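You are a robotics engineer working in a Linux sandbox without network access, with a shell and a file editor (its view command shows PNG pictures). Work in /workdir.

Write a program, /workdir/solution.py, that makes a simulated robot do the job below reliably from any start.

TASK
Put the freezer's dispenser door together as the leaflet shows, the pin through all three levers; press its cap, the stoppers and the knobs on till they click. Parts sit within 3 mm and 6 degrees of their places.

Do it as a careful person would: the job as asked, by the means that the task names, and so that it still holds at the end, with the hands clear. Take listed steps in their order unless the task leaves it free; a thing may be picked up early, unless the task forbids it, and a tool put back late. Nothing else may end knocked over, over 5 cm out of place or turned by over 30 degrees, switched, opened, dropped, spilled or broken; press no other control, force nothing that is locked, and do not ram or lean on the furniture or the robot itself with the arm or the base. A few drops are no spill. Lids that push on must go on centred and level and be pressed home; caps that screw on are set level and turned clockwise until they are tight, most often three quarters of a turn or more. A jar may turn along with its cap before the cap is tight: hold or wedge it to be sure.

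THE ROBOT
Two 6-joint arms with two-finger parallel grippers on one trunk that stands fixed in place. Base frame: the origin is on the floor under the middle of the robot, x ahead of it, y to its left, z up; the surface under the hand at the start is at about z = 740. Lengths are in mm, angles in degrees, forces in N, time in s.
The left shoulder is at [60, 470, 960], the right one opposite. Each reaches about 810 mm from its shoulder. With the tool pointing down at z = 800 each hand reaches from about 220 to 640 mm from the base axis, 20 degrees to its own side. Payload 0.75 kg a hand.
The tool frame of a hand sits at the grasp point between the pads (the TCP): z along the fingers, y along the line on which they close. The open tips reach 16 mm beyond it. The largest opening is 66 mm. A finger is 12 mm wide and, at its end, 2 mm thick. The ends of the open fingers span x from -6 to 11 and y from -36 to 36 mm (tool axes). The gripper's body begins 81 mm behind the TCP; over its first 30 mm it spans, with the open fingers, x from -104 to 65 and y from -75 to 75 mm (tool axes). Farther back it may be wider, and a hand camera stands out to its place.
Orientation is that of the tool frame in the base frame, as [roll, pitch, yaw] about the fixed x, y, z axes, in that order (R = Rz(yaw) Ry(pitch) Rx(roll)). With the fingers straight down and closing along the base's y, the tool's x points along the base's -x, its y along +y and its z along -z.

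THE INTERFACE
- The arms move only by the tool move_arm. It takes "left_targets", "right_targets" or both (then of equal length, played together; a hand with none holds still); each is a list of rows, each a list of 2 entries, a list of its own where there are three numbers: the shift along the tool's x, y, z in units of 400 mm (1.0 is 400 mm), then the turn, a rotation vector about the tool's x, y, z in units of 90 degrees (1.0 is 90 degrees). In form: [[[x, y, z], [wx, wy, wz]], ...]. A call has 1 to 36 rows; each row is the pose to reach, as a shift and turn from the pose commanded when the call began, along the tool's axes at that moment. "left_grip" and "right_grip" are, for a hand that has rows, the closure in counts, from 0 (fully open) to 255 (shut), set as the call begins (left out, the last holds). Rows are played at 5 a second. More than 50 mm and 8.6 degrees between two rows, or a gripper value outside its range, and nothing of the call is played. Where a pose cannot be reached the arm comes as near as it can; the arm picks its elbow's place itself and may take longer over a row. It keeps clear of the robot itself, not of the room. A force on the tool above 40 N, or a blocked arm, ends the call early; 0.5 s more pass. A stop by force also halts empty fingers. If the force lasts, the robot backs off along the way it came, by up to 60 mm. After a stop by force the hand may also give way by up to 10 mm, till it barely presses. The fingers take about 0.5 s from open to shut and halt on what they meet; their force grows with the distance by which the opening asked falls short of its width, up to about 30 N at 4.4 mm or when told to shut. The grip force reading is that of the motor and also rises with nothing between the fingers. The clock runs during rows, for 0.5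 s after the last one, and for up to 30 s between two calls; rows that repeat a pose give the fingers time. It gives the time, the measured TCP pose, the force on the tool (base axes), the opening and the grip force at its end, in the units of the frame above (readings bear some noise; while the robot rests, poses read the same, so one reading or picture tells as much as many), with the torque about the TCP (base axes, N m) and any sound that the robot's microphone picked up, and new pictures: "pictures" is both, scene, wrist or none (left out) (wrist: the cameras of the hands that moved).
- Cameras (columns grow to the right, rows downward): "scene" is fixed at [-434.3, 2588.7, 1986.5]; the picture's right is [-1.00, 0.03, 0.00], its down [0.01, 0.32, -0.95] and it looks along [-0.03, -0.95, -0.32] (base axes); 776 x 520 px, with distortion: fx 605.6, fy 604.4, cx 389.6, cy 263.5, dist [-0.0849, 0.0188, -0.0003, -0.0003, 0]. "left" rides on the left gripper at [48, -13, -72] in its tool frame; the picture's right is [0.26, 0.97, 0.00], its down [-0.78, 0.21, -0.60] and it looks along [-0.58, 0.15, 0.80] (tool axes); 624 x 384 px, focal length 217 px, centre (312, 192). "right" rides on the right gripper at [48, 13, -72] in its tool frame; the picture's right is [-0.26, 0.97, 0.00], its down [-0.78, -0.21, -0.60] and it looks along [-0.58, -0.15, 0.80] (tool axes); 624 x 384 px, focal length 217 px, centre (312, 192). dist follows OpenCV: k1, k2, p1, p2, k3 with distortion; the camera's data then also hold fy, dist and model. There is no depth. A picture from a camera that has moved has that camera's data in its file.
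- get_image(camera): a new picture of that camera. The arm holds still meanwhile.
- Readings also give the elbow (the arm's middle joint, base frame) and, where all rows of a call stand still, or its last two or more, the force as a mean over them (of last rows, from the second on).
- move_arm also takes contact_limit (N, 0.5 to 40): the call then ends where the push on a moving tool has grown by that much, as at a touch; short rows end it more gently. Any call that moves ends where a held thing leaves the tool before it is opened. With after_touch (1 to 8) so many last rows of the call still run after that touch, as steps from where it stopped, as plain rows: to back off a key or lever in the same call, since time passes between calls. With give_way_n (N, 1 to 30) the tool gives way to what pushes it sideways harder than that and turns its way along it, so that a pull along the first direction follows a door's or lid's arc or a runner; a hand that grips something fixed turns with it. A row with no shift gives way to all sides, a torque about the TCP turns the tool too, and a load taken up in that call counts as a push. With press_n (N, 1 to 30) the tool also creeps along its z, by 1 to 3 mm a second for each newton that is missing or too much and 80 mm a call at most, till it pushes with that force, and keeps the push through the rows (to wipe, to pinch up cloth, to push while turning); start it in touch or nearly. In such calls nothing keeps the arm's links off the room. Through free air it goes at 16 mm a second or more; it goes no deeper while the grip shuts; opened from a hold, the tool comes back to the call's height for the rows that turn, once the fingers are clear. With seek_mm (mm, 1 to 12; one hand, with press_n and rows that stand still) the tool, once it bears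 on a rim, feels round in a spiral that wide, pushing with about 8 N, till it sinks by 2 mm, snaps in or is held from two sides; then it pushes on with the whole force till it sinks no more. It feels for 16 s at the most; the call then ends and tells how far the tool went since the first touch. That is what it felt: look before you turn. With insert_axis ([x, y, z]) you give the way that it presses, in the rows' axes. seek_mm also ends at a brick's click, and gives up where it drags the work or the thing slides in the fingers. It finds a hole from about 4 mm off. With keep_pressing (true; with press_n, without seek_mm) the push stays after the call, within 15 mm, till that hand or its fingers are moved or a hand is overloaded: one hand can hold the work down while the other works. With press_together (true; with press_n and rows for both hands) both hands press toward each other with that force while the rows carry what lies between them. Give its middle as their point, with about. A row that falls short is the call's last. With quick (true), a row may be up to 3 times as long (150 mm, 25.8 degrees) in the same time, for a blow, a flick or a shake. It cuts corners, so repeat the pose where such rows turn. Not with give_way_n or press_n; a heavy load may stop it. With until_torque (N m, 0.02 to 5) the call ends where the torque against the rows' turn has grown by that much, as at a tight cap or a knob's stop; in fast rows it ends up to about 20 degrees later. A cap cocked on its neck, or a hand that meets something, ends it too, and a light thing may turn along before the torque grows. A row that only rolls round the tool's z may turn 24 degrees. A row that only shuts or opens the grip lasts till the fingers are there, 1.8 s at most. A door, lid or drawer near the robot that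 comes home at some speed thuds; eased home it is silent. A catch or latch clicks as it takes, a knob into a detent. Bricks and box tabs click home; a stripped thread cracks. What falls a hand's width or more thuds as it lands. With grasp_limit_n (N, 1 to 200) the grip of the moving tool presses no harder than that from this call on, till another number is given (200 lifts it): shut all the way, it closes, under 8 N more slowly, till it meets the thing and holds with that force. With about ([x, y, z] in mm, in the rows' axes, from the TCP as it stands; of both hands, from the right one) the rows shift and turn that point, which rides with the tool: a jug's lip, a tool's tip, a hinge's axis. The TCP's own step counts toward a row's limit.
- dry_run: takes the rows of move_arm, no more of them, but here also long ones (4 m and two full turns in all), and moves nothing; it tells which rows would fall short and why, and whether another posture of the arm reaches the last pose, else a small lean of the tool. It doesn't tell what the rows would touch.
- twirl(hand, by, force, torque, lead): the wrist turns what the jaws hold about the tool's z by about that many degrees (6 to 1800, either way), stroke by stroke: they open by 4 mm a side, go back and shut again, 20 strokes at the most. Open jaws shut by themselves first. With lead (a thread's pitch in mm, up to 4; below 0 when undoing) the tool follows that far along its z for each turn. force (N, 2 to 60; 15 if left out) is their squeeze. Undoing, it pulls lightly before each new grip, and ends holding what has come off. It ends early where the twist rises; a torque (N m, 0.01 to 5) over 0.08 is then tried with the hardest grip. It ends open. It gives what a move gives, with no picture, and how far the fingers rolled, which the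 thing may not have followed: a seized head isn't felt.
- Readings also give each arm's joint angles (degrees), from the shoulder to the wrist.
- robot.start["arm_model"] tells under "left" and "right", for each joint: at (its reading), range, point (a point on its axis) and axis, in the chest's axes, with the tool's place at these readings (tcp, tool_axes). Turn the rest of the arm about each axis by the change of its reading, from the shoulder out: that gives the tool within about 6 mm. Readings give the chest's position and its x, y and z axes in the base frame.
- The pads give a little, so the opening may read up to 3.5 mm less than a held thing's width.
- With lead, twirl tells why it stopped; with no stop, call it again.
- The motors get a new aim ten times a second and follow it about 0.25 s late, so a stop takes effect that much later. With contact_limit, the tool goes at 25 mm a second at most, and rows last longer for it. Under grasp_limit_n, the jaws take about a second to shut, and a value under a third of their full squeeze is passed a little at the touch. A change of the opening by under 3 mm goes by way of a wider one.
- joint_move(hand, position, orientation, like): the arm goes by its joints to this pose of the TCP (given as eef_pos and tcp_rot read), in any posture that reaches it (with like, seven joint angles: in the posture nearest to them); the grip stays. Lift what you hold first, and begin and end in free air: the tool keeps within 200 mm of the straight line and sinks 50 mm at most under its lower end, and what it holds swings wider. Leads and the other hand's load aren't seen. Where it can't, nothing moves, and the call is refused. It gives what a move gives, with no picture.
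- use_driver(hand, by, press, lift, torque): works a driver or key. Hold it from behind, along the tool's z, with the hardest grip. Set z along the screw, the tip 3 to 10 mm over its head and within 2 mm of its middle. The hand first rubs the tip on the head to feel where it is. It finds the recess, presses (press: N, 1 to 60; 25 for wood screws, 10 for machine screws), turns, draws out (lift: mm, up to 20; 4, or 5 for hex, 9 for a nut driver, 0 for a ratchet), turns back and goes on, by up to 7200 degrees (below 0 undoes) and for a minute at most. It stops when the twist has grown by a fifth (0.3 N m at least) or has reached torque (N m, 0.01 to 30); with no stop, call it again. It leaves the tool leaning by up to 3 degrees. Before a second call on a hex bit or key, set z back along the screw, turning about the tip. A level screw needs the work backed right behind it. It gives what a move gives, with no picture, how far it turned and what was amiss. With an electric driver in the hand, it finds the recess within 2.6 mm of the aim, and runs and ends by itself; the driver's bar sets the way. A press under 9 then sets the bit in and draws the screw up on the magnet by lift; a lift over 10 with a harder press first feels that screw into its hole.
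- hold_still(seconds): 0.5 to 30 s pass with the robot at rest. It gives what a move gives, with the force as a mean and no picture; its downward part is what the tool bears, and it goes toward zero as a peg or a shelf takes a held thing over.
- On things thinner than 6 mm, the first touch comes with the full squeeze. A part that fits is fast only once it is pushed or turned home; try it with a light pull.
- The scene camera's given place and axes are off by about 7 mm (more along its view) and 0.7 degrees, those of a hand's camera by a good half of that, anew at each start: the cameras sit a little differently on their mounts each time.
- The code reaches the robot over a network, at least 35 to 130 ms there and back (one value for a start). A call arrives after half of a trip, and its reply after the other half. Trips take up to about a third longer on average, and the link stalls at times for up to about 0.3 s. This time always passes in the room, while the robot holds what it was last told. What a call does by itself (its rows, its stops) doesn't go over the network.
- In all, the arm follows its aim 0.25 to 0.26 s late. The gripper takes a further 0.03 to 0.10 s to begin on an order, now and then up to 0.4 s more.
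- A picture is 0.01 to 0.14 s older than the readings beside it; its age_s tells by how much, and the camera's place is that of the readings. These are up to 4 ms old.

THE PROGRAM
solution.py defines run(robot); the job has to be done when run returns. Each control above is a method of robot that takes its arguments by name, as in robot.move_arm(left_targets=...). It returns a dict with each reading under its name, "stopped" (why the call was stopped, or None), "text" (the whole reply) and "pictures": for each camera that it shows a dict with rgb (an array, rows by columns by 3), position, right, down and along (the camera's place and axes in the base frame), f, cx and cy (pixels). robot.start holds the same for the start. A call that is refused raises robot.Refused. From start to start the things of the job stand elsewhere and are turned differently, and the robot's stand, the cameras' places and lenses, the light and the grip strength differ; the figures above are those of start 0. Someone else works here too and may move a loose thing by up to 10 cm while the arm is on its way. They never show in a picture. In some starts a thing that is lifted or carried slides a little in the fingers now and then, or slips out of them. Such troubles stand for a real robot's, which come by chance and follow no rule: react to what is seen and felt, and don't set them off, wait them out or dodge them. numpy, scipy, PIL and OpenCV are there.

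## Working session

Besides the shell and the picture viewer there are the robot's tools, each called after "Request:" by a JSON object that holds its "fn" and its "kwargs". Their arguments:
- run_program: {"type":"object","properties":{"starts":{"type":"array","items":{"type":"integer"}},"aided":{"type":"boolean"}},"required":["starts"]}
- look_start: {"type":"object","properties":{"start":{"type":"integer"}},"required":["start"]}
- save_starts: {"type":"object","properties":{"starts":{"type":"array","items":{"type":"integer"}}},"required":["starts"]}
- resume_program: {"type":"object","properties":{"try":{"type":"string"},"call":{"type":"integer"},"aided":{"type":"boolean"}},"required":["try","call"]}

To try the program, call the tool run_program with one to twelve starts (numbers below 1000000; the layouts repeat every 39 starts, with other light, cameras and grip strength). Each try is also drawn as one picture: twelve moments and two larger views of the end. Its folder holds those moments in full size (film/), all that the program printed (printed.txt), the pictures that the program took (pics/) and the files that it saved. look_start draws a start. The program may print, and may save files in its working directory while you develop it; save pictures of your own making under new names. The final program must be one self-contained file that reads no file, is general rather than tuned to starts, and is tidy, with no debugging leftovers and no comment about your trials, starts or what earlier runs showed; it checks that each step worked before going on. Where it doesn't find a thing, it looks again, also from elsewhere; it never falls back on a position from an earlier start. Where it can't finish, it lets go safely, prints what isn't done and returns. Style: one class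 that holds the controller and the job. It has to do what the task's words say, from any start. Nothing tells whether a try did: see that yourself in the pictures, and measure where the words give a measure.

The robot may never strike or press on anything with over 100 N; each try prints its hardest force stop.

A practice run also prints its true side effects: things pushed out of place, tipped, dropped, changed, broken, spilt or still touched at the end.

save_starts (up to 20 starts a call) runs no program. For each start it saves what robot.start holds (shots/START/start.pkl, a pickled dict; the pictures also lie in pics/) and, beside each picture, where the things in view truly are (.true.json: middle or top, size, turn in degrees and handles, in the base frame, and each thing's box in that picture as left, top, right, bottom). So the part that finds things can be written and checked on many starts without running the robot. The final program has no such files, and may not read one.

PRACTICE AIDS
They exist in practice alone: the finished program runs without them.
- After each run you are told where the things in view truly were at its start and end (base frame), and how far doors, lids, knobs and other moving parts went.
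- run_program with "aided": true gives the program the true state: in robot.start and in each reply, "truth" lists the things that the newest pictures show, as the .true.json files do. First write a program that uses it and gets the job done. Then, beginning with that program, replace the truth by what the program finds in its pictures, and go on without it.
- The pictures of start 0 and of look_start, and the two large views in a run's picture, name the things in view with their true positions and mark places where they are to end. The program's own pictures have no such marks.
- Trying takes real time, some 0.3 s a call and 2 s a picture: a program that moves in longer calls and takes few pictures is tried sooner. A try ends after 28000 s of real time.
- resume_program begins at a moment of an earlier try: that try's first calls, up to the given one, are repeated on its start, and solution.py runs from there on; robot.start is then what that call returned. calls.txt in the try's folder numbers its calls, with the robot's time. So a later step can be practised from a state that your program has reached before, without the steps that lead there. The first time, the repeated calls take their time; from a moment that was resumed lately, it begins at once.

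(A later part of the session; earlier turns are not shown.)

```bash
cd /workdir && cat src/e_move.py src/f_find.py
```

```text
# ---------------------------------------------------------------- the controller and the job

STIFFNESS = np.array([86, 280, 225, 40, 76, 15.0])      # N m per radian
LAG = np.array([(0, 0, 0.33, 0), (-0.1, 1.15, 0.26, 0.47), (0.5, 0, 0.42, 0), (0, 0, 0, 0), (0.1, 0, 0, 0), (0, 0, 0, 0)])
LAG_DOUBT = np.array([(0.1, 0, 0.1, 0), (0.5, 0.5, 0.15, 0.15), (0.4, 0, 0.15, 0)] + [(0.15, 0, 0, 0)] * 3)
DEAD_BAND = np.array([0.04, 0.04, 0.06, 0, 0, 0])
DOUBT = np.r_[np.tile([0.35, 0.4, 0.4, 2, 1.5, 4, 0.7, 0.7, 0.7, 0.3, 0.3, 0.3], 2), 12, 12, 0.3, 0.05, 0.05, 4]
SURVEY = ((230, 5, 0), (250, 35, 0), (360, 55, 0), (380, 20, 0), (540, 18, 10), (470, 42, 0), (600, 42, 15))
AWAY, HOVER = 45, 16                                    # how far the hand draws back; the gap before a seat
DETOUR = 9                                              # the cost of setting a part down on its way
SLACK = np.diag(np.square([0.3, 0.3, 0.3, 0.08, 0.08, 0.08]))


class DoorAssembly:
    def __init__(self, robot):
        self.robot = robot
        self.things, self.sightings, self.views = [], [], []
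        self.steps = leaflet_steps()
        self.door, self.door_guess, self.clicks = None, None, 0
        self.errors, self.covariance = np.zeros(len(DOUBT)), np.diag(DOUBT**2)
        self.left, self.right = self.arms = [self.new_arm(hand) for hand in HANDS]
        self.take_reading(robot.start)

    # ------------------------------------------------------------ moving

    def new_arm(self, hand):
        """An arm's state. The camera's place on the hand is measured on the fingers."""
        start, first = self.robot.start, 12 * HANDS.index(hand)
        picture = start["pictures"][hand]
        mount = inv(read_pose(start, hand)) @ camera_pose(picture)
        view = new_view(picture, mount)
        fingers = locate([view], finger_shape(start[hand + "_grip_width"]), np.eye(4), [3.5] * 3 + [0.4] * 3)
        return Record(hand=hand, mount=inv(fingers.pose) @ mount, aim=read_pose(start, hand), slack=np.eye(4),
                      lag=LAG.copy(), lag_spread=LAG_DOUBT[:, :, None]**2 * np.eye(4), offsets=slice(first, first + 6),
                      tweak=slice(first + 6, first + 12), held=None, hold=None, braces=False, clouds={})

    def take_reading(self, reply):
        self.reply = reply
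        for arm in self.arms:
            arm.q = inverse(arm.hand, read_pose(reply, arm.hand))
            arm.opening = reply[arm.hand + "_grip_width"]

    def tool(self, arm, q=None):
        """Where the tool truly is when the joints read q."""
        q = arm.q if q is None else q
        return arm.slack @ forward(arm.hand, q + self.errors[arm.offsets]) @ step(self.errors[arm.tweak])

    def posture(self, arm, T):
        """What the joints read when the tool truly is at T."""
        return inverse(arm.hand, inv(arm.slack) @ T @ inv(step(self.errors[arm.tweak]))) - self.errors[arm.offsets]

    def wake(self, arm):
        """Commands the pose that the arm has, so that the pose which later rows start from is known."""
        place, turn, angles = (self.reply[arm.hand + key] for key in ("_eef_pos", "_tcp_rot", "_joint angles"))
        arm.aim = read_pose(self.reply, arm.hand)
        self.take_reading(self.robot.joint_move(hand=arm.hand, position=place, orientation=turn, like=angles))

    def play(self, arm, aims, **options):
        """Sends the tool through these poses, in rows and calls that the robot takes; False if it was stopped."""
        poses = [arm.aim]
        for T in aims:
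            last, change = poses[-1], offset(inv(poses[-1]) @ T)
            count = int(max(norm(change[:3]) / 45, norm(change[3:]) / 8)) + 1
            poses += [last @ step(change * (k + 1) / count) for k in range(count)]
        for first in range(1, len(poses), 36):
            batch = poses[first:first + 36]
            rows = [(offset(inv(arm.aim) @ T).reshape(2, 3) / [[400], [90]]).tolist() for T in batch]
            self.take_reading(self.robot.move_arm(**{arm.hand + "_targets": rows}, **options))
            self.clicks += any(line.startswith("heard") and ("snap" in line or "click" in line)
                               for line in self.reply["text"].split("\n"))
            short = self.reply["stopped"] or "out of reach" in self.reply["text"]
            arm.aim = read_pose(self.reply, arm.hand) if short else batch[-1]
            self.check_grips()
            if short:
                return False
        return True

    def check_grips(self):
        for arm in self.arms:
            if arm.held and arm.opening < 0.4 * arm.held.kind.width:
                self.things.remove(arm.held)
                arm.held = None
                raise RuntimeError("the part slipped out of the fingers")

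    def drive(self, arm, postures, force=None, learn=False, **options):
        """Runs the joints through these postures. The aims make up for their sag and friction and, with a force
        (N, base axes), lead them by as much as it takes for the tool to push with it."""
        reached, ways, stops = arm.q, np.zeros(6), []
        for q in postures:
            moves = np.abs(q - reached) > DEAD_BAND
            reached, ways = np.where(moves, q, reached), np.where(moves, np.sign(q - reached), ways)
            stops = (stops or [(arm.q, ways)]) + [(reached, ways)]
        bend = 0 if force is None else np.degrees(jacobian(arm.hand, arm.q)[:3].T @ force / 1000 / STIFFNESS)
        aims = [forward(arm.hand, q + bend - (arm.lag * lag_terms(q, ways)).sum(1)) for q, ways in stops]
        arm.lag_spread[:, 0, 0] += LAG_DOUBT[:, 0]**2 * min(0.4, 0.004 + np.abs(reached - arm.q).max() / 100)
        done = self.play(arm, aims + aims[-1:], **options)
        if done and learn:
            self.learn_lag(arm, lag_terms(reached, ways), arm.q - reached, ways != 0)
        return done

    def learn_lag(self, arm, terms, misses, moved):
        """A Kalman filter's update of each moved joint's sag and friction."""
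        for k in np.flatnonzero(moved):
            shared = arm.lag_spread[k] @ terms[k]
            gain = shared / (shared @ terms[k] + (0.14 if k == 1 else 0.24)**2)
            arm.lag[k] += gain * misses[k].clip(-0.8, 0.8)
            arm.lag_spread[k] -= np.outer(gain, shared)

    def line(self, arm, T, pace):
        """The postures on the straight way to T, pace mm apart."""
        start = self.tool(arm)
        change = offset(inv(start) @ T)
        count = int(max(norm(change[:3]) / pace, norm(change[3:]) / 5)) + 1
        return [self.posture(arm, start @ step(change * (k + 1) / count)) for k in range(count)]

    def move(self, arm, T, within=np.inf, point=PAD, way=np.zeros(3)):
        """Moves straight to T, and corrects until the point (in the tool's frame) is within so many mm; along the way,
        if one is given, it may be three times as far off."""
        for attempt in range(8):
            if not self.drive(arm, self.line(arm, T, 10), learn=True):
                raise RuntimeError("the arm was held up")
            miss = apply(self.tool(arm), point) - apply(T, point)
            if norm(miss - way * (miss @ way) * 2 / 3) < within + 0.08 * attempt:
                return

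    def set_opening(self, arm, opening):
        if abs(opening - arm.opening) > 1:
            self.play(arm, [arm.aim], **{arm.hand + "_grip": int(np.clip(255 - opening * 255 / WIDE, 0, 255))})

    def obstacles(self, arm, skip=None):
        """What the arm has to keep clear of. An idle hand makes room, a busy one doesn't."""
        other = self.other(arm)
        hands = [new_thing(WHOLE_HAND, self.tool(other))] if other.held or other.braces else []
        return [thing for thing in self.things if thing not in (skip, arm.held)] + hands

    def gap(self, arm, T, opening, skip=None):
        """How much room the hand has at T, up to 25 mm; the fingertips count as 4 mm farther off."""
        key = round(opening)
        if key not in arm.clouds:
            points = hand_cloud(arm.mount, key)
            arm.clouds[key] = points, np.interp(points[:, 2], (-30, 10), (0, 4))
        points, allowance = arm.clouds[key]
        return room(apply(T, points), allowance, self.obstacles(arm, skip))

    def way_gap(self, arm, q):
        """The room of the whole arm, with what it holds, in this posture."""
        T, frames = self.tool(arm, q), joint_frames(arm.hand, q)
        others = self.obstacles(arm)
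        gaps = [self.gap(arm, T, arm.opening), room(spaced(frames[2][:3, 3], frames[3][:3, 3], 30), -40, others)]
        if arm.held:
            gaps.append(room(apply(T @ arm.hold, arm.held.kind.cloud), 0, others))
        return min(gaps)

    def exits(self, arm, q):
        """Ways from this posture up into the open, each a cost and a list of postures."""
        backed = self.posture(arm, self.tool(arm, q) @ pose(-Z * AWAY))
        ways = [(angle, [q, raised(q, angle)]) for angle in (0, 5, 10, 16, 24, 34)]
        if joint_margin(backed) > 0 and np.abs(backed - q).max() < 40:
            ways += [(angle + 7, [q, backed, raised(backed, angle)]) for angle in (0, 8, 16, 28)]
        return ways

    def travel(self, arm, T):
        """Takes the tool to T through free air, rising over what is in the way; False if there is no way. The room
        that the arm needs grows from either end of the way."""
        arm.slack = np.eye(4)
        start, goal = arm.q, self.posture(arm, T)
        ends = [(forward(arm.hand, q)[:3, 3], self.way_gap(arm, q)) for q in (start, goal)]

        def postures(corners, pace):
            return [q for a, b in zip(corners, corners[1:]) for q in joint_line(arm.hand, a, b, pace)]

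        def clear(corners, share):
            for q in postures(corners, 14):
                place = forward(arm.hand, q)[:3, 3]
                needed = min(share * min(22, 0.8 * gap + norm(place - end) / 12) for end, gap in ends)
                if self.way_gap(arm, q) < min(needed, *(gap - 1 if gap < 4 else np.inf for _, gap in ends)):
                    return False
            return True

        for share in (1, 0.7, 0.4):
            outs, ins = ([way for way in self.exits(arm, q) if clear(way[1], share)] for q in (start, goal))
            for (_, out), (_, back) in sorted(itertools.product(outs, ins), key=lambda pair: pair[0][0] + pair[1][0]):
                if clear([out[-1], back[-1]], share):
                    if not self.drive(arm, postures(out + back[::-1], 35) or [goal]):
                        raise RuntimeError("the arm was stopped on its way")
                    return True
        return False

    def park(self, arm):
        """Takes the hand up and out to its own side."""
        rest = leaning(shoulder(arm.hand) + (270, -30 * SIDE[arm.hand], 60), 0, 10)
        if norm(self.tool(arm)[:3, 3] - rest[:3, 3]) > 40 and not (arm.held or arm.braces):
            self.travel(arm, rest)

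    def other(self, arm):
        return self.left if arm is self.right else self.right

    # ------------------------------------------------------------ looking and calibrating

    def look(self, arm):
        picture = self.robot.get_image(camera=arm.hand)["pictures"][arm.hand]
        view = new_view(picture, self.tool(arm) @ arm.mount, finger_hulls(arm.mount, arm.opening))
        view.arm, view.q = arm, arm.q
        return view

    def blockers(self, but):
        """What may hide a thing from the camera."""
        held = {id(arm.held): self.tool(arm) @ arm.hold for arm in self.arms if arm.held}
        return [(thing.shape, held.get(id(thing), thing.pose)) for thing in self.things if thing is not but]

    def door_error(self, arm, q, seen):
        """By how much the arm's model misplaces a door that its camera saw so, and how that grows with the errors."""
        frames = joint_frames(arm.hand, q + self.errors[arm.offsets])
        frames = inv(self.door.pose) @ np.array(frames[:6] + [frames[6] @ step(self.errors[arm.tweak])] * 3)
        axes = frames[range(9), :3, (2, 1, 1, 2, 1, 2, 0, 1, 2)]
        twists = np.hstack([np.radians(np.cross(frames[:, :3, 3], axes)), axes]).T
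        slopes = np.zeros((6, len(DOUBT)))
        slopes[:, arm.offsets], slopes[:, -6:] = twists[:, :6], -np.eye(6)
        slopes[:, arm.tweak] = np.hstack([np.vstack([axes[6:].T, np.zeros((3, 3))]), twists[:, 6:]])
        return offset(frames[-1] @ arm.mount @ seen), slopes

    def calibrate(self):
        """Fits the arms' joint offsets and the door's pose to all sightings of the door."""
        for _ in range(3):
            information, pull = np.diag(DOUBT**-2), -self.errors / DOUBT**2
            for sighting in self.sightings:
                error, slopes = self.door_error(sighting.arm, sighting.q, sighting.seen)
                weight = sighting.weight / (1 + sighting.misfit / 12)
                information, pull = information + slopes.T @ weight @ slopes, pull - slopes.T @ weight @ error
            self.covariance = np.linalg.inv(information)
            self.errors += self.covariance @ pull
            self.door.pose = self.door_guess @ step(self.errors[-6:])
            for sighting in self.sightings:
                sighting.error = self.door_error(sighting.arm, sighting.q, sighting.seen)[0]
                sighting.misfit = sighting.error @ sighting.weight @ sighting.error
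        for thing in self.things:
            if thing.seat is not None:
                thing.pose = self.door.pose @ thing.seat

    def sight_door(self, view):
        """Finds the door in the view and corrects the arm by it; False if it doesn't show well enough."""
        arm = view.arm
        arm.slack = np.eye(4)
        view.camera = self.tool(arm, view.q) @ arm.mount
        slopes = self.door_error(arm, view.q, inv(view.camera) @ self.door.pose)[1]
        spread = slopes @ self.covariance @ slopes.T + 9 * SLACK
        fit = locate([view], DOOR, self.door.pose, spread, self.blockers(self.door), 8 if spread.trace() > 12 else 2)
        if fit.score < 0.36 or fit.seen < 100 or fit.surprise > 40:
            return False
        noise = 4 * np.linalg.inv(fit.information + 1e-3 * np.eye(6))
        sighting = Record(arm=arm, q=view.q, seen=inv(view.camera) @ fit.pose, misfit=0,
                          weight=np.linalg.inv(noise + SLACK))
        self.sightings.append(sighting)
        self.calibrate()
        arm.slack = self.door.pose @ step(-SLACK @ sighting.weight @ sighting.error) @ inv(self.door.pose)
        view.camera = self.tool(arm, view.q) @ arm.mount
        return True

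    def face(self, arm, target, distance, turn=0, tilt=25):
        """Points the camera at the target from this distance, about so turned from the shoulder's direction and so
        tilted; False if there is no room."""
        ahead = bearing(target - shoulder(arm.hand)) + turn
        spot = apply(arm.mount, unit((0, -0.42, 1)) * distance)
        choices = sorted(itertools.product(range(-90, 91, 15), range(0, 81, 8)),
                         key=lambda choice: choice[0]**2 + 4 * (choice[1] - tilt)**2)
        for heading, lean in choices:
            T = leaning(target, ahead + heading, lean) @ pose(-spot)
            if joint_margin(self.posture(arm, T)) > 5 and self.gap(arm, T, arm.opening) > 22 and self.travel(arm, T):
                return True
        return False

    # ------------------------------------------------------------ finding things

    def survey(self, arm, stations):
        """Pictures of the table; a station is a distance from the shoulder, a turn inward and a tilt."""
        self.park(self.other(arm))
        for reach, turn, tilt in stations:
            heading = -SIDE[arm.hand] * turn
            T = leaning(shoulder(arm.hand) + apply(spin(Z * heading), (reach, 0, 30)), heading, tilt)
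            if self.gap(arm, T, arm.opening) >= 25 and self.travel(arm, T):
                self.views.append(self.look(arm))

    def study_door(self, arm):
        """Calibrates the arm on the door, seen in several postures."""
        self.park(self.other(arm))
        seen = 0
        for turn, tilt in ((0, 25), (45, 40), (-45, 40), (0, 56), (30, 8), (-30, 16), (60, 56), (-60, 56)):
            if self.face(arm, apply(self.door.pose, (-15, 0, -10)), 190, turn, tilt):
                self.views.append(self.look(arm))
                seen += self.sight_door(self.views[-1])
            if seen == 5:
                break
        return seen >= 3
```

```bash
cd /workdir && cat src/g_plan.py src/h_skill.py
```

```text
    # ------------------------------------------------------------ planning

    def strain(self, arm, poses):
        """A cost for each of many tool poses: it grows near the joints' ends and is infinite beyond them."""
        q = self.posture(arm, poses)
        margin = joint_margin(q)
        return np.where(margin > 1, ((14 - margin).clip(0) / 6)**2 + (q[..., 3] / 120)**2 + (q[..., 5] / 170)**2, np.inf)

    def way_out(self, arm, T, opening, part):
        """The cost of having the open hand round a part at T, and the best shift that takes the hand away."""
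        gap, best = self.gap(arm, T, opening, part), (np.inf, None)
        if gap > 1:
            level = abs(T[2, 1]) < 0.1
            for way in (-T[:3, 2], unit(Z - T[:3, 2]), Z)[:3 if level else 1]:
                if joint_margin(self.posture(arm, pose(way * AWAY) @ T)) > 0:
                    least = min(gap, *(self.gap(arm, pose(way * AWAY * k / 3) @ T, opening, part) for k in (1, 2, 3)))
                    best = min(best, (tightness(least), way * AWAY), key=lambda choice: choice[0])
                    if least == gap:
                        break
        return best

    def pick_cost(self, arm, T, part):
        return self.way_out(arm, T, open_width(part.kind, T), part)[0]

    def seat_cost(self, arm, T, part, seat):
        """The cost of bringing a part to its seat with the tool ending at T."""
        cost = self.way_out(arm, T, part.kind.width + 10, part)[0] if arm.hand in part.kind.hands else np.inf
        for share in (1, 0.5) if cost < np.inf else ():
            before = pose(-seat[:3, :3] @ part.kind.way * (part.kind.travel + HOVER) * share) @ T
            cost = max(cost, tightness(self.gap(arm, before, part.kind.width, part)), self.strain(arm, before))
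        return cost

    def cheapest(self, arm, poses, cost_of, budget=np.inf):
        """The cost and the index of the best of these tool poses, if it is within the budget."""
        strains, best = self.strain(arm, poses), (np.inf, None)
        for k in np.argsort(strains):
            if strains[k] >= min(budget, best[0] - 0.3):
                break
            cost = strains[k] + cost_of(poses[k])
            if cost < min(budget, best[0]):
                best = cost, k
        return best

    def plan_grasp(self, part, place, seat, budget=np.inf):
        """The best arm and grasp for a part at this place; with a seat, one that can take it straight there."""
        kind, choices, best = part.kind, [], None
        for arm in [arm for arm in self.arms if seat is None or arm.hand in kind.hands]:
            picks = place @ kind.turns @ kind.grasps[:, None]
            ends = picks if seat is None else seat @ kind.turns @ kind.holds[:, None]
            bounds = kind.costs + self.strain(arm, picks).min(1) + (seat is not None) * self.strain(arm, ends).min(1).clip(max=999)
            choices += [(bound, arm, k, picks[k], ends[k]) for k, bound in enumerate(bounds) if bound < 999]
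        for bound, arm, k, picks, ends in sorted(choices, key=lambda choice: choice[0]):
            if bound >= budget:
                break
            cost = kind.costs[k]
            if seat is not None:
                cost += self.cheapest(arm, ends, lambda T: self.seat_cost(arm, T, part, seat), budget - cost)[0]
            more, turn = self.cheapest(arm, picks, lambda T: self.pick_cost(arm, T, part), budget - cost)
            if turn is not None:
                best = Record(part=part, arm=arm, cost=cost + more, grasp=kind.turns[turn] @ kind.grasps[k],
                              hold=inv(kind.turns[turn] @ kind.holds[k]))
                budget = best.cost - 0.3
        return best

    def plan_fetch(self, parts, seat):
        """The best way to get one of these parts to the seat, straight or by way of a place on the table."""
        plans = [self.plan_grasp(part, part.pose, seat, 30) for part in parts]
        best = min(filter(None, plans), key=lambda plan: plan.cost, default=None)
        for part in parts:
            plan = self.plan_grasp(part, part.pose, None, (best.cost if best else 99) - DETOUR)
            if plan:
                best, best.cost = plan, plan.cost + DETOUR
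        return best

    def plan_seat(self, arm, seat):
        """The cost of seating the held part, and how it is to be turned there."""
        turns = arm.held.kind.turns
        cost, turn = self.cheapest(arm, seat @ turns @ inv(arm.hold), lambda T: self.seat_cost(arm, T, arm.held, seat))
        return cost, turns[turn or 0]

    def plan_set_down(self, arm, seat):
        """Where to stand the held part so that it can be gripped anew for its seat."""
        part, kind = arm.held, arm.held.kind
        others = [thing for thing in self.things if thing is not part]
        spots = [pose(spot) for spot in self.free_spots()
                 if room(spot + np.outer((45, 75), Z), -20, others) >= 25 and room(spot[None] + Z * 5, 20, others) >= 25]
        yaws = np.array([spin(Z * angle) for angle in range(0, 360, 24)])
        choices = []
        for place in (np.array(spots)[:, None] @ (yaws if len(kind.turns) == 1 else yaws[:1])).reshape(-1, 4, 4):
            choices.append((self.strain(arm, place @ kind.turns @ inv(arm.hold)).min(), place))
        ends = [kind.costs + self.seat_costs(taker, part, seat) for taker in self.arms]
        places = np.array([place for strain, place in choices if strain < np.inf])
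        bounds = np.array([strain for strain, _ in choices if strain < np.inf])
        onward = np.full(len(places), 50.0)
        for taker, costs in zip(self.arms, ends):
            for k in np.argsort(costs)[:12 if len(kind.turns) == 1 else 3]:
                strains = self.strain(taker, places[:, None] @ kind.turns @ kind.grasps[k]).min(1)
                onward = np.minimum(onward, costs[k] + strains)
        best = np.inf, None
        for k in np.argsort(bounds + onward)[:60]:
            if bounds[k] + onward[k] >= best[0] - 1:
                break
            ends = places[k] @ kind.turns @ inv(arm.hold)
            cost, turn = self.cheapest(arm, ends, lambda T: self.pick_cost(arm, T, part), 6)
            if turn is not None:
                plan = self.plan_grasp(part, places[k], seat, min(onward[k] + 4, 30))
                cost += plan.cost if plan else 50
                best = min(best, (cost, places[k] @ kind.turns[turn]), key=lambda choice: choice[0])
        return best[1]

    def seat_costs(self, arm, part, seat):
        """For each of the part's grasps, the cost of seating it so held."""
        kind = part.kind
        return np.array([self.cheapest(arm, seat @ kind.turns @ hold, lambda T: self.seat_cost(arm, T, part, seat), 20)[0]
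                         if np.allclose(hold, grasp) else np.inf for hold, grasp in zip(kind.holds, kind.grasps)])

    def plan_press(self, arms, part, depth):
        """The best arm and tool pose for pushing a part on by so much with the shut fingertips."""
        way, plans = part.pose[:3, :3] @ part.kind.way, []
        poses = part.pose @ part.kind.crown @ PRESSES
        for arm in arms:
            def cost_of(T):
                ends = pose(-way * HOVER) @ T, pose(way * depth) @ T
                return (between(T[:3, 2], way) / 30)**2 + max(
                    self.strain(arm, end) + tightness(self.gap(arm, end, 0, part)) for end in ends)
            cost, k = self.cheapest(arm, poses, cost_of)
            if k is not None:
                plans.append((cost, arm, poses[k]))
        if not plans:
            raise RuntimeError("there is no room to press the part")
        return min(plans, key=lambda plan: plan[0])[1:]

    # ------------------------------------------------------------ handling parts

    def measure(self, views, thing, guess, spread, tries=3):
        """The thing's pose as the views show it, or None if it isn't there."""
        fit = locate(views, thing.shape, guess, spread, self.blockers(thing), tries)
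        return fit.pose if fit.score > 0.3 and fit.seen > 12 and fit.surprise < 30 else None

    def measure_hold(self, arm, views, doubt=1):
        """Measures how the part lies in the fingers, where it may also have slid down or twisted; gives how far
        its nose is from where it was thought to be."""
        tool, kind = self.tool(arm), arm.held.kind
        guess, grip = tool @ arm.hold, inv(arm.hold) @ pose(PAD)
        slide = np.r_[grip[:3, :3] @ (tool[2, :3] * (4.5, 0, 4.5)), 0, 0, 0]
        spread = (spread_about(grip, np.array([0.8, 0.3, 0.8, 0.6, 1.2, 0.8]) * doubt) + np.outer(slide, slide)
                  + spread_about(pose(grip[:3, 3]), (0, 0, 0, 0, 0, 5 if kind is LEVER else 0)))
        found = self.measure(views, arm.held, guess, spread, 4)
        if found is None:
            return np.inf
        arm.hold = inv(tool) @ found
        return norm(apply(found, kind.nose) - apply(guess, kind.nose))

    def measure_seated(self, views, part):
        """Measures where a part sits on the door; False if it doesn't show there."""
        found = self.measure(views, part, part.pose, np.r_[0.7 + 2.5 * np.abs(part.kind.way), 1.2, 1.2, 1.2])
        if found is not None:
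            part.pose, part.seat = found, inv(self.door.pose) @ found
        return found is not None

    def seat_of(self, task):
        """Where a step's part belongs, on the door and on the part that it sits on."""
        seat = self.door.pose @ task.seat
        if task.base and task.base.part:
            seat[:3, 3] = (task.base.part.pose @ inv(task.base.seat) @ task.seat)[:3, 3]
        return seat

    def aim_of(self, task):
        """Where the hand lets go of a step's part."""
        return self.seat_of(task) @ pose(Z * task.kind.short)

    def pick(self, plan):
        """Takes a fresh look at the part, grips it and lifts it."""
        arm, part = plan.arm, plan.part
        self.park(self.other(arm))
        opening = open_width(part.kind, part.pose @ plan.grasp)
        away = self.way_out(arm, part.pose @ plan.grasp, opening, part)[1]
        self.set_opening(arm, opening)
        if not self.travel(arm, pose(away) @ part.pose @ plan.grasp):
            raise RuntimeError("there is no way to the part")
        spread = spread_about(inv(part.pose) @ pose(apply(part.pose, part.middle)), (4, 4, 1.2, 0.4, 0.4, 3))
        found = self.measure([self.look(arm)], part, part.pose, spread)
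        if found is None:
            raise RuntimeError("the part isn't where it was")
        if len(part.kind.turns) > 1:
            found = pose(apply(found, part.middle)) @ swing(part.pose[:3, 2], found[:3, 2]) @ pose(
                -apply(part.pose, part.middle)) @ part.pose
        part.pose, T = found, found @ plan.grasp
        self.move(arm, pose(away * 0.55) @ T, 2, way=unit(away))
        self.move(arm, T, 1.2)
        self.set_opening(arm, 0)
        if abs(arm.opening + 1.5 - part.kind.width) > 5:
            self.set_opening(arm, opening)
            self.move(arm, pose(away) @ T)
            raise RuntimeError("the fingers missed the part")
        arm.held, arm.hold = part, inv(self.tool(arm)) @ T @ plan.hold
        self.drive(arm, [self.posture(arm, pose(Z * 10 + away * share) @ T) for share in np.linspace(0, 1, 5)])
        self.measure_hold(arm, [self.look(arm)], 2 + abs(T[2, 1]) * 20)
        return arm

    def push(self, arm, goal, way, most, stride, rise=4):
        """Goes along the way to the goal, pushing harder, up to most N, where it is held up; a click ends it too.
        Gives how far it is from the goal then."""
        force, clicks, missing = 0, self.clicks, (goal - self.tool(arm))[:3, 3] @ way
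        while missing > 0.4 and force <= most and self.clicks == clicks:
            lead = min(missing, stride if force == 0 else 3)
            done = self.drive(arm, self.line(arm, pose(way * (lead - missing)) @ goal, 3), way * force)
            before, missing = missing, (goal - self.tool(arm))[:3, 3] @ way
            self.note('push', force, missing, self.reply[arm.hand + '_ft_force'], (self.tool(arm) - goal)[:3, 3])
            if not done:
                break
            if before - missing < 0.4 * lead:
                force += rise
            elif before - missing > lead + 1:
                force = max(0, force - rise / 2)
        return missing

    def let_go(self, arm):
        """Takes the load off, opens the fingers and draws the hand back."""
        part, opening = arm.held, arm.held.kind.width + 10
        self.drive(arm, [arm.q])
        T = self.tool(arm)
        part.pose = T @ arm.hold
        away = self.way_out(arm, T, opening, part)[1]
        arm.held = None
        self.set_opening(arm, opening)
        self.move(arm, pose(-T[:3, 2] * AWAY if away is None else away) @ T)

    def set_down(self, arm, place):
        """Stands the held part on the table."""
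        if place is None or not self.travel(arm, pose(Z * 25) @ place @ inv(arm.hold)):
            raise RuntimeError("there is no room to set the part down")
        self.measure_hold(arm, [self.look(arm)])
        T = place @ inv(arm.hold)
        self.move(arm, pose(Z * 5) @ T, 2)
        self.push(arm, pose(-Z * 6) @ T, -Z, 0, 3)
        self.let_go(arm)

    def press(self, arms, part, depth):
        """Sets the shut fingertips of one of these arms before a part that is to be pushed on by so much."""
        arm, T = self.plan_press(arms, part, depth)
        way = part.pose[:3, :3] @ part.kind.way
        self.park(self.other(arm))
        self.set_opening(arm, 0)
        if not self.travel(arm, pose(-way * HOVER) @ T):
            raise RuntimeError("there is no way to the part")
        self.move(arm, pose(-way * 5) @ T, 1.2, Z * 16, way)
        return arm, pose(way * depth) @ T, way

    def back_off(self, arm, way):
        arm.braces = False
        self.drive(arm, [arm.q])
        self.move(arm, pose(-way * HOVER) @ self.tool(arm))

    def press_home(self, task):
        """Pushes a part that is in its place the rest of its way, with the fingertips."""
        part, clicks = task.part, self.clicks
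        depth = offset(inv(part.pose) @ self.seat_of(task))[:3] @ part.kind.way
        if part.kind is CAP:
            self.brace_pin(task.base.part)
        arm, goal, way = self.press([arm for arm in self.arms if arm.hand in part.kind.hands], part, depth)
        self.push(arm, pose(way * 4) @ goal, way, part.kind.force, 10, 5)
        task.clicked |= self.clicks > clicks
        part.pose = self.seat_of(task)
        part.seat = inv(self.door.pose) @ part.pose
        self.back_off(arm, way)
        if part.kind is CAP:
            self.back_off(self.right, -way)
        return arm

    def brace_pin(self, pin):
        """Holds the pin's head against the door with the right hand's fingertips."""
        arm, goal, way = self.press([self.right], pin, 0)
        self.push(arm, pose(way * 6) @ goal, way, CAP.force, 5, 8)
        arm.braces = True

    def sight(self, arm, task, witness, doubt=1):
        """Looks at the door, the seat and the held part, also with the other hand as a witness; gives by how much
        the part had shifted in the fingers."""
        views = [self.look(arm) for arm in [arm] + [self.other(arm)] * witness]
        for view in views:
            self.sight_door(view)
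        if task.base:
            self.measure_seated(views, task.base.part)
        return self.measure_hold(arm, views, doubt)

    def insert(self, arm, task, turn, wary):
        """Brings the held part before its seat, lines it up by sight and pushes it in. When wary, the other hand's
        camera looks on."""
        part, kind, other = arm.held, arm.held.kind, self.other(arm)
        way = self.seat_of(task)[:3, :3] @ kind.way

        def before(distance):
            return pose(-way * distance) @ self.aim_of(task) @ turn @ inv(arm.hold)

        self.park(other)
        if not self.travel(arm, before(kind.travel + HOVER)):
            raise RuntimeError("there is no way to the seat")
        mouth = apply(before(kind.travel) @ arm.hold, kind.nose)
        witness = (wary or kind is PIN) and kind is not CAP and self.face(other, mouth, 200, 25 * SIDE[other.hand], 48)
        if kind is CAP:
            self.brace_pin(task.base.part)
        doubt = 2.5 if wary or kind is PIN else 1
        self.sight(arm, task, witness, doubt)
        for _ in range(4):
            self.move(arm, before(kind.travel + 4), 0.9, apply(arm.hold, kind.nose), way)
            if self.sight(arm, task, witness, doubt) < 1.5:
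                break
        nose = apply(arm.hold, kind.nose)
        miss = apply(self.tool(arm), nose) - apply(before(0), nose)
        if norm(np.cross(miss, way)) > 0.9:
            self.move(arm, before(kind.travel + 4), 0.7, nose, way)
        self.note('lined', apply(self.tool(arm), nose) - apply(before(kind.travel), nose))
        clicks, entered = self.clicks, self.push(arm, before(kind.travel - 7), way, min(kind.force, 8), 4) < 2.5
        if entered:
            if witness:
                self.park(other)
            entered = self.push(arm, before(0.5), way, min(kind.force, 16), 10) < 6
        if entered and kind is LEVER:
            entered = self.sight(arm, task, False) < np.inf and norm(
                apply(self.tool(arm) @ arm.hold, kind.nose) - apply(self.aim_of(task), kind.nose)) < 3.5
        if not entered:
            self.drive(arm, [arm.q])
            self.move(arm, pose(way * ((before(kind.travel + HOVER) - self.tool(arm))[:3, 3] @ way)) @ self.tool(arm))
        elif not kind.short and self.clicks == clicks:
            self.push(arm, before(-4), way, kind.force, 3, 7)
        if kind is CAP:
            self.back_off(other, -way)
        if entered:
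            task.clicked = self.clicks > clicks
            self.let_go(arm)
            task.part, part.pose = part, self.aim_of(task) if kind is PIN else self.seat_of(task)
            part.seat = inv(self.door.pose) @ part.pose
        return entered

    def inspect(self, arm, task):
        """How far a step's part is from its seat, in its own axes; None if it doesn't show there from anywhere."""
        crown = (task.part.pose @ task.kind.crown)[:3, 3]
        for turn in (None, 0, 40, -40):
            if turn is None or self.face(arm, crown - Z * 15, 170, turn, 40):
                view = self.look(arm)
                self.sight_door(view)
                if task.base:
                    self.measure_seated([view], task.base.part)
                if self.measure_seated([view], task.part):
                    return offset(inv(self.seat_of(task)) @ task.part.pose)
        return None
```

```bash
cd /workdir && cat src/i_job.py tails/base.py tails/t3.py tails/t2.py dev.py build.py fake.py
```

```text
    # ------------------------------------------------------------ the job

    def holder(self):
        return next((arm for arm in self.arms if arm.held), None)

    def loose(self, task):
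        return [part for part in self.things if part.kind is task.kind and part.colour == task.colour and part.seat is None]

    def fetch(self, task):
        """Gets a part for the step into a hand that can seat it, if need be by way of a place on the table."""
        for patience in (14, 20, 30, 40):
            arm = self.holder()
            if arm is None:
                plan = self.plan_fetch(self.loose(task), self.aim_of(task))
                if plan is None:
                    raise RuntimeError("no hand can get at the part" if self.loose(task) else "the part isn't to be seen")
                arm = self.pick(plan)
            cost, turn = self.plan_seat(arm, self.aim_of(task))
            if cost < patience:
                return arm, turn
            self.set_down(arm, self.plan_set_down(arm, self.aim_of(task)))
        raise RuntimeError("the part can't be gripped in a way that fits its seat")

    def put_in(self, task):
        """Puts a part into its place; gives the arm that did it."""
        for attempt in range(4):
            arm, turn = self.fetch(task)
            if self.insert(arm, task, turn, attempt > 0):
                return arm
        raise RuntimeError("the part doesn't go in")

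    def do_step(self, task):
        """Puts the step's part in, looks whether it is home and presses it till it is."""
        arm = self.put_in(task) if task.part is None else self.arms[task.seat[1, 3] < 0]
        if task.kind is PIN:
            arm = self.press_home(task)
        for pressed in range(3):
            error = self.inspect(arm, task)
            self.note('RESULT', task.name, error, task.clicked)
            if error is None:
                self.things.remove(task.part)
                task.part = None
                raise RuntimeError("the part isn't in its place")
            home = error[:3] @ task.kind.way > -1.8
            task.done = (home or task.clicked) if pressed else (home and task.clicked == task.kind.clicks)
            if task.done:
                return
            arm = self.press_home(task)
        raise RuntimeError("the part doesn't go home")

    def recover(self):
        """After a mishap: draws the hands back, and looks over the table anew unless a part is still held."""
        for arm in self.arms:
            arm.braces = False
            self.drive(arm, [arm.q])
            if self.way_gap(arm, arm.q) < 15 and not arm.held:
                self.drive(arm, self.line(arm, self.tool(arm) @ pose(-Z * 30), 10))
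        if not self.holder():
            self.look_over_table()

    def assemble(self, task):
        for attempt in range(6):
            try:
                if attempt:
                    self.recover()
                return self.do_step(task)
            except RuntimeError as mishap:
                print(f"{task.name}: {mishap}")


import pickle, time, traceback, sys
np.set_printoptions(suppress=True, linewidth=200, precision=1)
KINDS = {'draw valve': VALVE, 'twist valve': VALVE, 'prime stopper': STOPPER, 'draw lever': LEVER, 'lever knob': KNOB, 'pin cap': CAP, 'pivot pin': PIN}
class Spy:
    def __init__(s, robot): s.r = robot; s.start = robot.start; s.Refused = robot.Refused; s.n = 0; s.truth = [robot.start.get('truth')]; s.log = []; s.t = 0; s.texts = []
    def __getattr__(s, name):
        def call(**k):
            r = getattr(s.r, name)(**k); s.n += 1; s.t = r.get('time', s.t)
            if r.get('truth') and r.get('pictures'): s.truth.append(r['truth'])
            if r.get('pictures'): s.rgb = list(r['pictures'].values())[0]['rgb']
            for l in r.get('text', '').split('\n'):
                if name != 'get_image' and l.strip() and not l.startswith(('left_', 'right_', 'time', 'chest')): s.texts.append('[%d] TEXT %s' % (s.n, l[:200]))
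            s.log.append((s.n, name, {a: b for a, b in r.items() if a not in ('pictures', 'truth', 'text')}))
            return r
        return call
class Dev(DoorAssembly):
    def __init__(s, robot):
        s.pics = []; s.moves = []; s.notes = []; s.cpu = time.process_time(); super().__init__(Spy(robot))
    def new_arm(s, hand):
        return super().new_arm(hand) if s.robot.start['time'] == 0 else Record(hand=hand)
    def note(s, *a):
        t = ' '.join(str(round(float(x), 2)) if isinstance(x, (float, np.floating)) else str(x) for x in a); s.notes.append('[%d] ' % s.robot.n + t)
    def look(s, arm):
        v = super().look(arm); v.n = s.robot.n
        s.pics.append(dict(n=v.n, hand=arm.hand, q=arm.q, opening=arm.opening, mount=arm.mount, camera=v.camera, f=v.f, cx=v.centre[0] + .5, cy=v.centre[1] + .5, rgb=s.robot.rgb, truth=s.robot.truth[-1])); return v
    def drive(s, arm, postures, force=None, **k):
        q0, sag = arm.q, arm.lag.copy(); r = super().drive(arm, postures, force, **k)
        s.moves.append(dict(n=s.robot.n, hand=arm.hand, q0=q0, path=np.array(postures), aim=inverse(arm.hand, arm.aim), q=arm.q, sag=sag, force=force, held=arm.held is not None, done=r)); return r
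    def sight_door(s, view):
        r = super().sight_door(view); s.note('door', view.arm.hand, r, *((s.sightings[-1].error, s.sightings[-1].misfit) if r else ())); return r
    def measure(s, views, thing, guess, spread, tries=3):
        fit = locate(views, thing.shape, guess, spread, s.blockers(thing), tries); s.note('fit', thing.colour, fit.score, fit.seen, fit.surprise, offset(inv(guess) @ fit.pose))
        for view in views: [p for p in s.pics if p['n'] == view.n][0].setdefault('fits', []).append((thing.shape, inv(view.camera) @ fit.pose))
        return fit.pose if fit.score > 0.3 and fit.seen > 12 and fit.surprise < 30 else None
    def pick(s, plan):
        G = plan.part.pose @ plan.grasp; s.note('PLAN', plan.part.colour, plan.arm.hand, plan.cost, plan.part.pose[:2, 3], 'tilt', between(G[:3, 2], -Z), 'head', bearing(-G[:3, 0] + G[:3, 2])); return super().pick(plan)
    def set_down(s, arm, place):
        s.note('RELAY', None if place is None else place[:3, 3]); return super().set_down(arm, place)
    def recover(s):
        s.note('RECOVER'); return super().recover()
    def free_spots(s):
        return [apply(s.door.pose, (x, y, -106)) for x in range(-190, 200, 30) for y in range(-420, 421, 30)]
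    def save(s):
        open('notes.txt', 'w').write('\n'.join(s.notes) + '\n'); open('texts.txt', 'w').write('\n'.join(s.robot.texts) + '\n')
        pickle.dump(dict(pics=s.pics, moves=s.moves, errors=s.errors, door=s.door and s.door.pose, truth=s.robot.truth, log=s.robot.log), open('log.pkl', 'wb'))
        print('calls', s.robot.n, 'pics', len(s.pics), 'cpu %.0f' % (time.process_time() - s.cpu))
def run(robot):
    job = Dev(robot)
    try: main(job)
    except Exception: print(traceback.format_exc()[-900:])
    finally: job.save()
def latest(j, name):
    return [[t for t in T if t['name'] == name] for T in j.robot.truth if any(t['name'] == name for t in T)][-1]
def true_fixtures(j):
    c = latest(j, 'dispenser door')[0]['centre']
    j.door_guess = pose((c[0] + 1, c[1], DOOR_TOP)); j.door = new_thing(DOOR, j.door_guess); j.things.append(j.door)
    j.things.append(new_thing(BINDER, pose((c[0] + 301 - 142, c[1] - 580, TABLE))))
def true_leaflet(j):
    t = latest(j, 'leaflet')[0]; j.things.append(new_thing(LEAFLET, pose((*t['centre'][:2], TABLE), Z * (t['yaw'] + 90)) @ pose(-96 * X, Y * 27)))
def true_parts(j, first=True):
    seen = {}
    for T in j.robot.truth:
        for t in T: seen[t['name'], round(t['centre'][0] / 8), round(t['centre'][1] / 8)] = t
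    c = latest(j, 'dispenser door')[0]['centre']; knobs = [t.colour for t in j.steps if t.kind is KNOB and not t.part] * 2; out = []
    for t in seen.values():
        k = KINDS.get(t['name'])
        if k is None or t['centre'][2] > 800 or t['centre'][2] < 700 or any(norm(np.array(t['centre']) - o) < 10 for o in out): continue
        if t.get('tilt', 0) > 20 and k is not PIN: raise KeyError('LYING %s' % t)
        out.append(t['centre']); T = pose((*t['centre'][:2], TABLE))
        if k is LEVER: T = T @ spin(Z * (t['yaw'] + 90)) @ pose(-16 * X)
        if k is PIN: T = pose(np.array(t['centre']) + Y * 98, X * 90)
        col = knobs.pop(0) if k is KNOB else {'draw valve': 'white', 'twist valve': 'blue', 'prime stopper': 'red', 'pin cap': 'green'}.get(t['name'], 'steel')
        j.things.append(new_thing(k.shape, T, k, col))
    if first: j.things += [new_thing(HOLDER, pose((c[0] + 50, c[1] - 220, TABLE))), new_thing(CRADLE, pose((c[0] - 124, c[1] - 226, TABLE)))]
def begin(j):
    true_fixtures(j)
    for arm in j.arms: j.wake(arm)
    for arm in j.arms: j.survey(arm, SURVEY)
    try: true_leaflet(j)
    except IndexError: print('no leaflet'); j.things.append(new_thing(LEAFLET, pose(j.door.pose[:3, 3] + (165, 0, -106), Y * 27)))
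    for arm in j.arms[::-1]: j.study_door(arm)
    true_parts(j)
def checkpoint(j, name):
    d = {k: v for k, v in j.__dict__.items() if k not in ('robot', 'pics', 'moves', 'notes', 'views', 'reply')}
    class P(pickle.Pickler):
        def persistent_id(s, o):
            for n in ('VALVE', 'STOPPER', 'LEVER', 'PIN', 'CAP', 'KNOB', 'DOOR'):
                if o is globals()[n]: return n
    P(open('cp_%s_%d.pkl' % (name, j.robot.n), 'wb')).dump(d)
def restore(j, f):
    class U(pickle.Unpickler):
        def persistent_load(s, n): return globals()[n]
    j.__dict__.update(U(open(f, 'rb')).load()); j.take_reading(j.robot.start)
    for k in range(99): next(NUMBERS)
def steps(j, last=99):
    for k, task in enumerate(j.steps[:last]):
        if task.done: continue
        j.assemble(task)
        if not task.done: print('gave up', task.name); break
        checkpoint(j, str(k))
def aided_rescan(j):
    j.robot.old = getattr(j.robot.__dict__, 'old', []) + j.robot.truth; j.robot.truth = []; j.things = [t for t in j.things if t.kind is None or t.seat is not None]
    for arm in j.arms: j.survey(arm, SURVEY)
    true_parts(j, False)
Dev.look_over_table = aided_rescan
def main(j):
    begin(j); checkpoint(j, 'begin'); steps(j)
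def aided_rescan(j):
    raise KeyError('rescan')
Dev.look_over_table = aided_rescan
def main(j):
    restore(j, '/workdir/runs/016_start0/cp_5_310.pkl')
    for arm in j.arms: arm.lag, arm.lag_spread = LAG.copy(), LAG_DOUBT[:, :, None]**2 * np.eye(4)
    j.steps = leaflet_steps(); j.clicks = 0
    for t in j.steps[:6]: t.done = True; t.part = [p for p in j.things if p.seat is not None and norm((p.seat - t.seat)[:3, 3]) < 1][0]
    steps(j)
import pickle,glob,sys,time
from scipy.optimize import least_squares
open('/tmp/all_src.py','w').write(''.join(open(_f).read() for _f in sorted(glob.glob('/workdir/src/[a-y]_*.py')))); exec(compile(open('/tmp/all_src.py').read(),'/tmp/all_src.py','exec'))
np.set_printoptions(suppress=True,linewidth=200,precision=2)
def read_pose(r,h):
    T=pose(r[h+'_eef_pos']); T[:3,:3]=Rotation.from_euler('xyz',r[h+'_tcp_rot'],degrees=True).as_matrix(); return T
def given(pic):
    T=pose(pic['position']); T[:3,:3]=Rotation.from_matrix(np.array([pic['right'],pic['down'],pic['along']]).T).as_matrix(); return T
def draw(view,items,sc=2,box=None,mask=False,gamma=.7):
    im=cv2.resize(np.clip(getattr(view,'rgb',view.image),0,255).astype(np.uint8)[:,:,::-1],None,fx=sc,fy=sc,interpolation=cv2.INTER_CUBIC)
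    im=(255*(im/255.)**gamma).astype(np.uint8)
    for k,(sh,T) in enumerate(items):
        e=visible(view,sh,T,[o for j,o in enumerate(items) if j!=k])
        for p in e.pixel: cv2.circle(im,tuple(((p+.5)*sc*16-8).astype(int)),10,[(0,255,0),(0,0,255),(0,255,255),(255,0,255)][k%4],-1,cv2.LINE_AA,4)
    if mask: cv2.drawContours(im,cv2.findContours(cv2.resize(view.mask.astype(np.uint8),im.shape[1::-1],interpolation=0),cv2.RETR_LIST,1)[0],-1,(255,0,255),1)
    im=cv2.rotate(im,cv2.ROTATE_180)
    return im if box is None else im[int(box[1]*sc):int(box[3]*sc),int(box[0]*sc):int(box[2]*sc)]
def tile(ims,cols,name='/workdir/m.png'):
    H=max(i.shape[0] for i in ims); W=max(i.shape[1] for i in ims)
    ims=[np.pad(i,((0,H-i.shape[0]),(0,W-i.shape[1]),(0,0))) for i in ims]
    while len(ims)%cols: ims.append(ims[0]*0)
    cv2.imwrite(name,np.vstack([np.hstack(ims[i:i+cols]) for i in range(0,len(ims),cols)]))
def label(im,t):
    im=im.copy(); cv2.putText(im,t,(4,14),0,.5,(0,0,0),3); cv2.putText(im,t,(4,14),0,.5,(0,255,255),1); return im
def bundle(build,P,free,views,Ts,sigs=(1.5,1,.7,.7),prior=(.01,)*6,psig=3.,eps=.05,groups=None):
    """shape parameters + one pose per group of views; build(P,view)"""
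    P=dict(P); Ts=[T.copy() for T in Ts]; P0=dict(P); T0=[T.copy() for T in Ts]; m=len(free); N=m+6*len(Ts); groups=groups or list(range(len(views)))
    for sig in sigs:
        for it in range(2):
            H=np.zeros((N,N)); g=np.zeros(N); stat=[]; cache={}
            for j,v in zip(groups,views):
                key=getattr(v,'key',0)
                if key not in cache: cache[key]=build(P,key),[build({**P,k:P[k]+eps},key) for k in free]
                sh,alt=cache[key]; T=Ts[j]; e=visible(v,sh,T)
                if len(e.index)<5: continue
                miss,w=match_edges(v,e,sig); sure=w; w=w*e.weight; S=inv(v.camera)@T; eye=inv(S)[:3,3]; J=np.zeros((len(miss),N))
                for k,a in enumerate(alt):
                    if len(a.edges)==len(sh.edges): J[:,k]=np.clip(((project(v,apply(S,outline(a,eye)[0][e.index]))-e.pixel)*e.normal).sum(1)/eps,-10,10)
                J[:,m+6*j:m+6*j+6]=np.einsum('ni,nij->nj',e.normal,e.motion)
                H+=J.T@(J*w[:,None]); g+=J.T@(w*miss); stat.append((len(w),w.sum()/e.weight.sum(),np.sqrt((w*miss**2).sum()/w.sum())))
            pw=np.r_[np.full(m,1/psig**2),np.tile(prior,len(Ts))]
            x0=np.r_[[P0[k]-P[k] for k in free],np.concatenate([offset(inv(T)@t0) for T,t0 in zip(Ts,T0)])]
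            d=np.linalg.solve(H+np.diag(pw),g+pw*x0)
            for k,x in zip(free,d): P[k]+=x
            Ts=[T@step(d[m+6*j:][:6]) for j,T in enumerate(Ts)]
    return P,Ts,np.array(stat)
def load_views(run,recal=True):
    L=pickle.load(open(run+'/log.pkl','rb')); V=[]
    for p in L['pics']:
        k=12*HANDS.index(p['hand']); e=L['errors']
        v=new_view(p,forward(p['hand'],p['q']+e[k:k+6])@step(e[k+6:k+12])@p['mount'] if recal else p['camera'],finger_hulls(p['mount'],p['opening'])); v.rgb=p['rgb']; v.n=p['n']; v.hand=p['hand']; v.truth=p['truth']; V.append(v)
    return L,V
def ortho(v,z=740,box=(100,1000,-800,700),res=2):
    x,y=np.meshgrid(np.arange(box[1],box[0],-res),np.arange(box[3],box[2],-res),indexing='ij'); P=apply(inv(v.camera),np.stack([x,y,0*x+z],-1)); px=project(v,P)
    return sample(v.image,px)*uncovered(v,P.reshape(-1,3)).reshape(x.shape)[...,None]
import sys,glob
s=''.join(open(f).read() for f in sorted(glob.glob('/workdir/src/[a-y]_*.py')))
s+=''.join(open(f).read() for f in (['/workdir/tails/base.py','/workdir/tails/'+sys.argv[1]+'.py'] if len(sys.argv)>1 else ['/workdir/src/z_run.py']))
compile(s,'solution.py','exec'); open('/workdir/solution.py','w').write(s); print(s.count('\n'),'lines')
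# offline control-flow test with an ideal kinematic robot
from dev import *
exec(open('tails/base.py').read())
A=pickle.load(open('allp.pkl','rb')); LAG*=0; LAG_DOUBT*=0
class Fake:
    Refused=KeyError
    def __init__(s,S): s.start=S; s.T={h:read_pose(S,h) for h in HANDS}; s.w={h:66. for h in HANDS}; s.t=0; s.worst=(99,)
    def reply(s,**k):
        r=dict(stopped=None,text='',time=s.t,**k)
        for h in HANDS: r.update({h+'_eef_pos':s.T[h][:3,3],h+'_tcp_rot':Rotation.from_matrix(s.T[h][:3,:3]).as_euler('xyz',degrees=True),h+'_grip_width':s.w[h],h+'_ft_force':0,h+'_joint angles':0})
        return r
    def joint_move(s,**k): return s.reply()
    def move_arm(s,**k):
        for h in HANDS:
            if h+'_targets' in k:
                T0=s.T[h]; arm=s.job.arms[HANDS.index(h)]
                for r in k[h+'_targets']:
                    s.T[h]=T0@step((np.array(r)*[[400],[90]]).ravel()); s.t+=.2; m=joint_margin(inverse(h,s.T[h]))
                    if m<s.worst[0]: s.worst=(round(m,1),s.job.robot.n)
                s.t+=.6
            if h+'_grip' in k:
                w=66-k[h+'_grip']*66/255; pad=apply(s.T[h],PAD)[None]
                near=[p for p in s.job.things if p.kind and p.seat is None and clearance(p.shape,apply(inv(p.pose),pad))[0]<0]
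                s.w[h]=max(w,near[0].kind.width-1.3) if near and w<1 else w
        return s.reply()
class Off(Dev):
    def look(s,arm): s.robot.n+=1; s.pics.append(0); return Record(arm=arm)
    def sight_door(s,v): return True
    def measure(s,views,thing,guess,spread,tries=3): return guess
    def look_over_table(s): pass
    def push(s,arm,goal,way,most,stride,rise=4): s.drive(arm,s.line(arm,goal,10)); return 0
    def face(s,*a):
        r=super().face(*a)
        if not r: s.note('NOFACE')
        return r
    def travel(s,arm,T):
        r=super().travel(arm,T)
        if not r and os.environ.get('DBG'):
            a,b=arm.q,s.posture(arm,T); print('   NOWAY',arm.hand,s.tool(arm)[:3,3]-s.door.pose[:3,3],T[:3,3]-s.door.pose[:3,3],a.round(),b.round(),'gaps %.1f %.1f'%(s.way_gap(arm,a),s.way_gap(arm,b)))
            for up in (10,24):
                c=[a,raised(a,up),raised(b,up),b]; print('     ',up,[round(min(s.way_gap(arm,q) for q in joint_line(arm.hand,x,y,14) or [x]),1) for x,y in zip(c,c[1:])])
        return r
import os
for st in map(int,sys.argv[1:]):
    S=pickle.load(open(f'shots/{st}/start.pkl','rb')); S['truth']=A[st]; F=Fake(S); j=F.job=Off(F); true_fixtures(j); true_parts(j); j.things.append(new_thing(LEAFLET, pose(j.door.pose[:3, 3] + (175, 0, -106), Y * 27)))
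    t0=time.time(); rep=[]
    for task in j.steps:
        n=len(j.notes)
        if not j.loose(task): task.part=new_thing(task.kind.shape,j.seat_of(task),task.kind,task.colour); task.part.seat=task.seat; j.things.append(task.part); rep.append('-'); continue
        try: j.do_step(task); bad=''
        except RuntimeError as e:
            bad='!'+str(e); p=(j.holder() and j.holder().held) or task.part or j.loose(task)[0]; task.part=p; p.seat=task.seat; p.pose=j.seat_of(task)
            for arm in j.arms: arm.held=None
        L=[l.split() for l in j.notes[n:]]; rep.append(task.name.split()[-1][0]+'>'.join(l[3][0].upper()+'%.0f'%float(l[4]) for l in L if l[1]=='PLAN')+'?'*sum(l[1]=='NOFACE' for l in L)+bad)
    print(st,*rep,'margin',*F.worst,'%.0fs'%(time.time()-t0),flush=True)
```

```bash
cd /workdir && cat sv.py tb.py; ls runs; ls runs/019_start40; du -sh runs; free -m; OMP_NUM_THREADS=1 python sv.py runs/019_start40 0.75 4 0 1 2 3 4 5 6 7 8 9 10 11 12 13
```

```text
from dev import *
L=pickle.load(open(sys.argv[1]+'/log.pkl','rb')); sc=float(sys.argv[2]); cols=int(sys.argv[3]); idx=eval(sys.argv[4]) if len(sys.argv)>4 else range(len(L['pics']))
tile([label(cv2.resize(cv2.rotate(L['pics'][i]['rgb'][:,:,::-1],cv2.ROTATE_180),None,fx=sc,fy=sc,interpolation=cv2.INTER_AREA if sc<1 else cv2.INTER_CUBIC),'%d [%d] %s'%(i,L['pics'][i]['n'],L['pics'][i]['hand'][0])) for i in idx],cols,'/workdir/m2.png')
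from dev import *
L,V=load_views('runs/016_start0'); ims=[]
for i in (1,3,4,6,10,11,13,15):
    v=V[i]; lg=np.log(v.image+8); c=np.stack([lg[...,0]-lg[...,1],lg[...,2]-lg[...,1]],-1); m=np.median(c[~v.mask],0); 
    d=norm(c-m); print(i,v.hand,m,np.median(v.image[(d<.03)&~v.mask],0),np.percentile(v.image[(d<.03)&~v.mask][:,1],[1,10,90,99]))
    ims+=[cv2.rotate(v.rgb[:,:,::-1],1),cv2.rotate(cv2.applyColorMap((d/.3*255).clip(0,255).astype(np.uint8),cv2.COLORMAP_TURBO),1)]
tile([cv2.resize(i,None,fx=.8,fy=.8,interpolation=3) for i in ims],4)
002_start1
004_start0
005_start0
006_start0
007_start0
007_start6
008_start0
009_start0
010_start0
011_start0
011_start6
012_start0
012_start6
013_start13
014_start8
015_start1
015_start15
015_start26
015_start34
016_start0
017_start0
018_start0
019_start40
019_start42
019_start43
019_start45
019_start51
019_start52
019_start62
019_start64
019_start66
019_start71
019_start72
019_start75
calls.txt
cp_0_86.pkl
cp_10_492.pkl
cp_11_518.pkl
cp_12_547.pkl
cp_1_117.pkl
cp_2_150.pkl
cp_3_217.pkl
cp_4_245.pkl
cp_5_278.pkl
cp_6_309.pkl
cp_7_341.pkl
cp_8_420.pkl
cp_9_462.pkl
cp_begin_53.pkl
film
film.png
log.pkl
notes.txt
pics
printed.txt
solution.py
texts.txt
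1.7G	runs
               total        used        free      shared  buff/cache   available
Mem:            3984         312        3738          13         116        3672
Swap:              0           0           0Traceback (most recent call last):
  File "/workdir/sv.py", line 3, in <module>
    tile([label(cv2.resize(cv2.rotate(L['pics'][i]['rgb'][:,:,::-1],cv2.ROTATE_180),None,fx=sc,fy=sc,interpolation=cv2.INTER_AREA if sc<1 else cv2.INTER_CUBIC),'%d [%d] %s'%(i,L['pics'][i]['n'],L['pics'][i]['hand'][0])) for i in idx],cols,'/workdir/m2.png')
                                                                                                                                                                                                                                     ^^^
TypeError: 'int' object is not iterable
```

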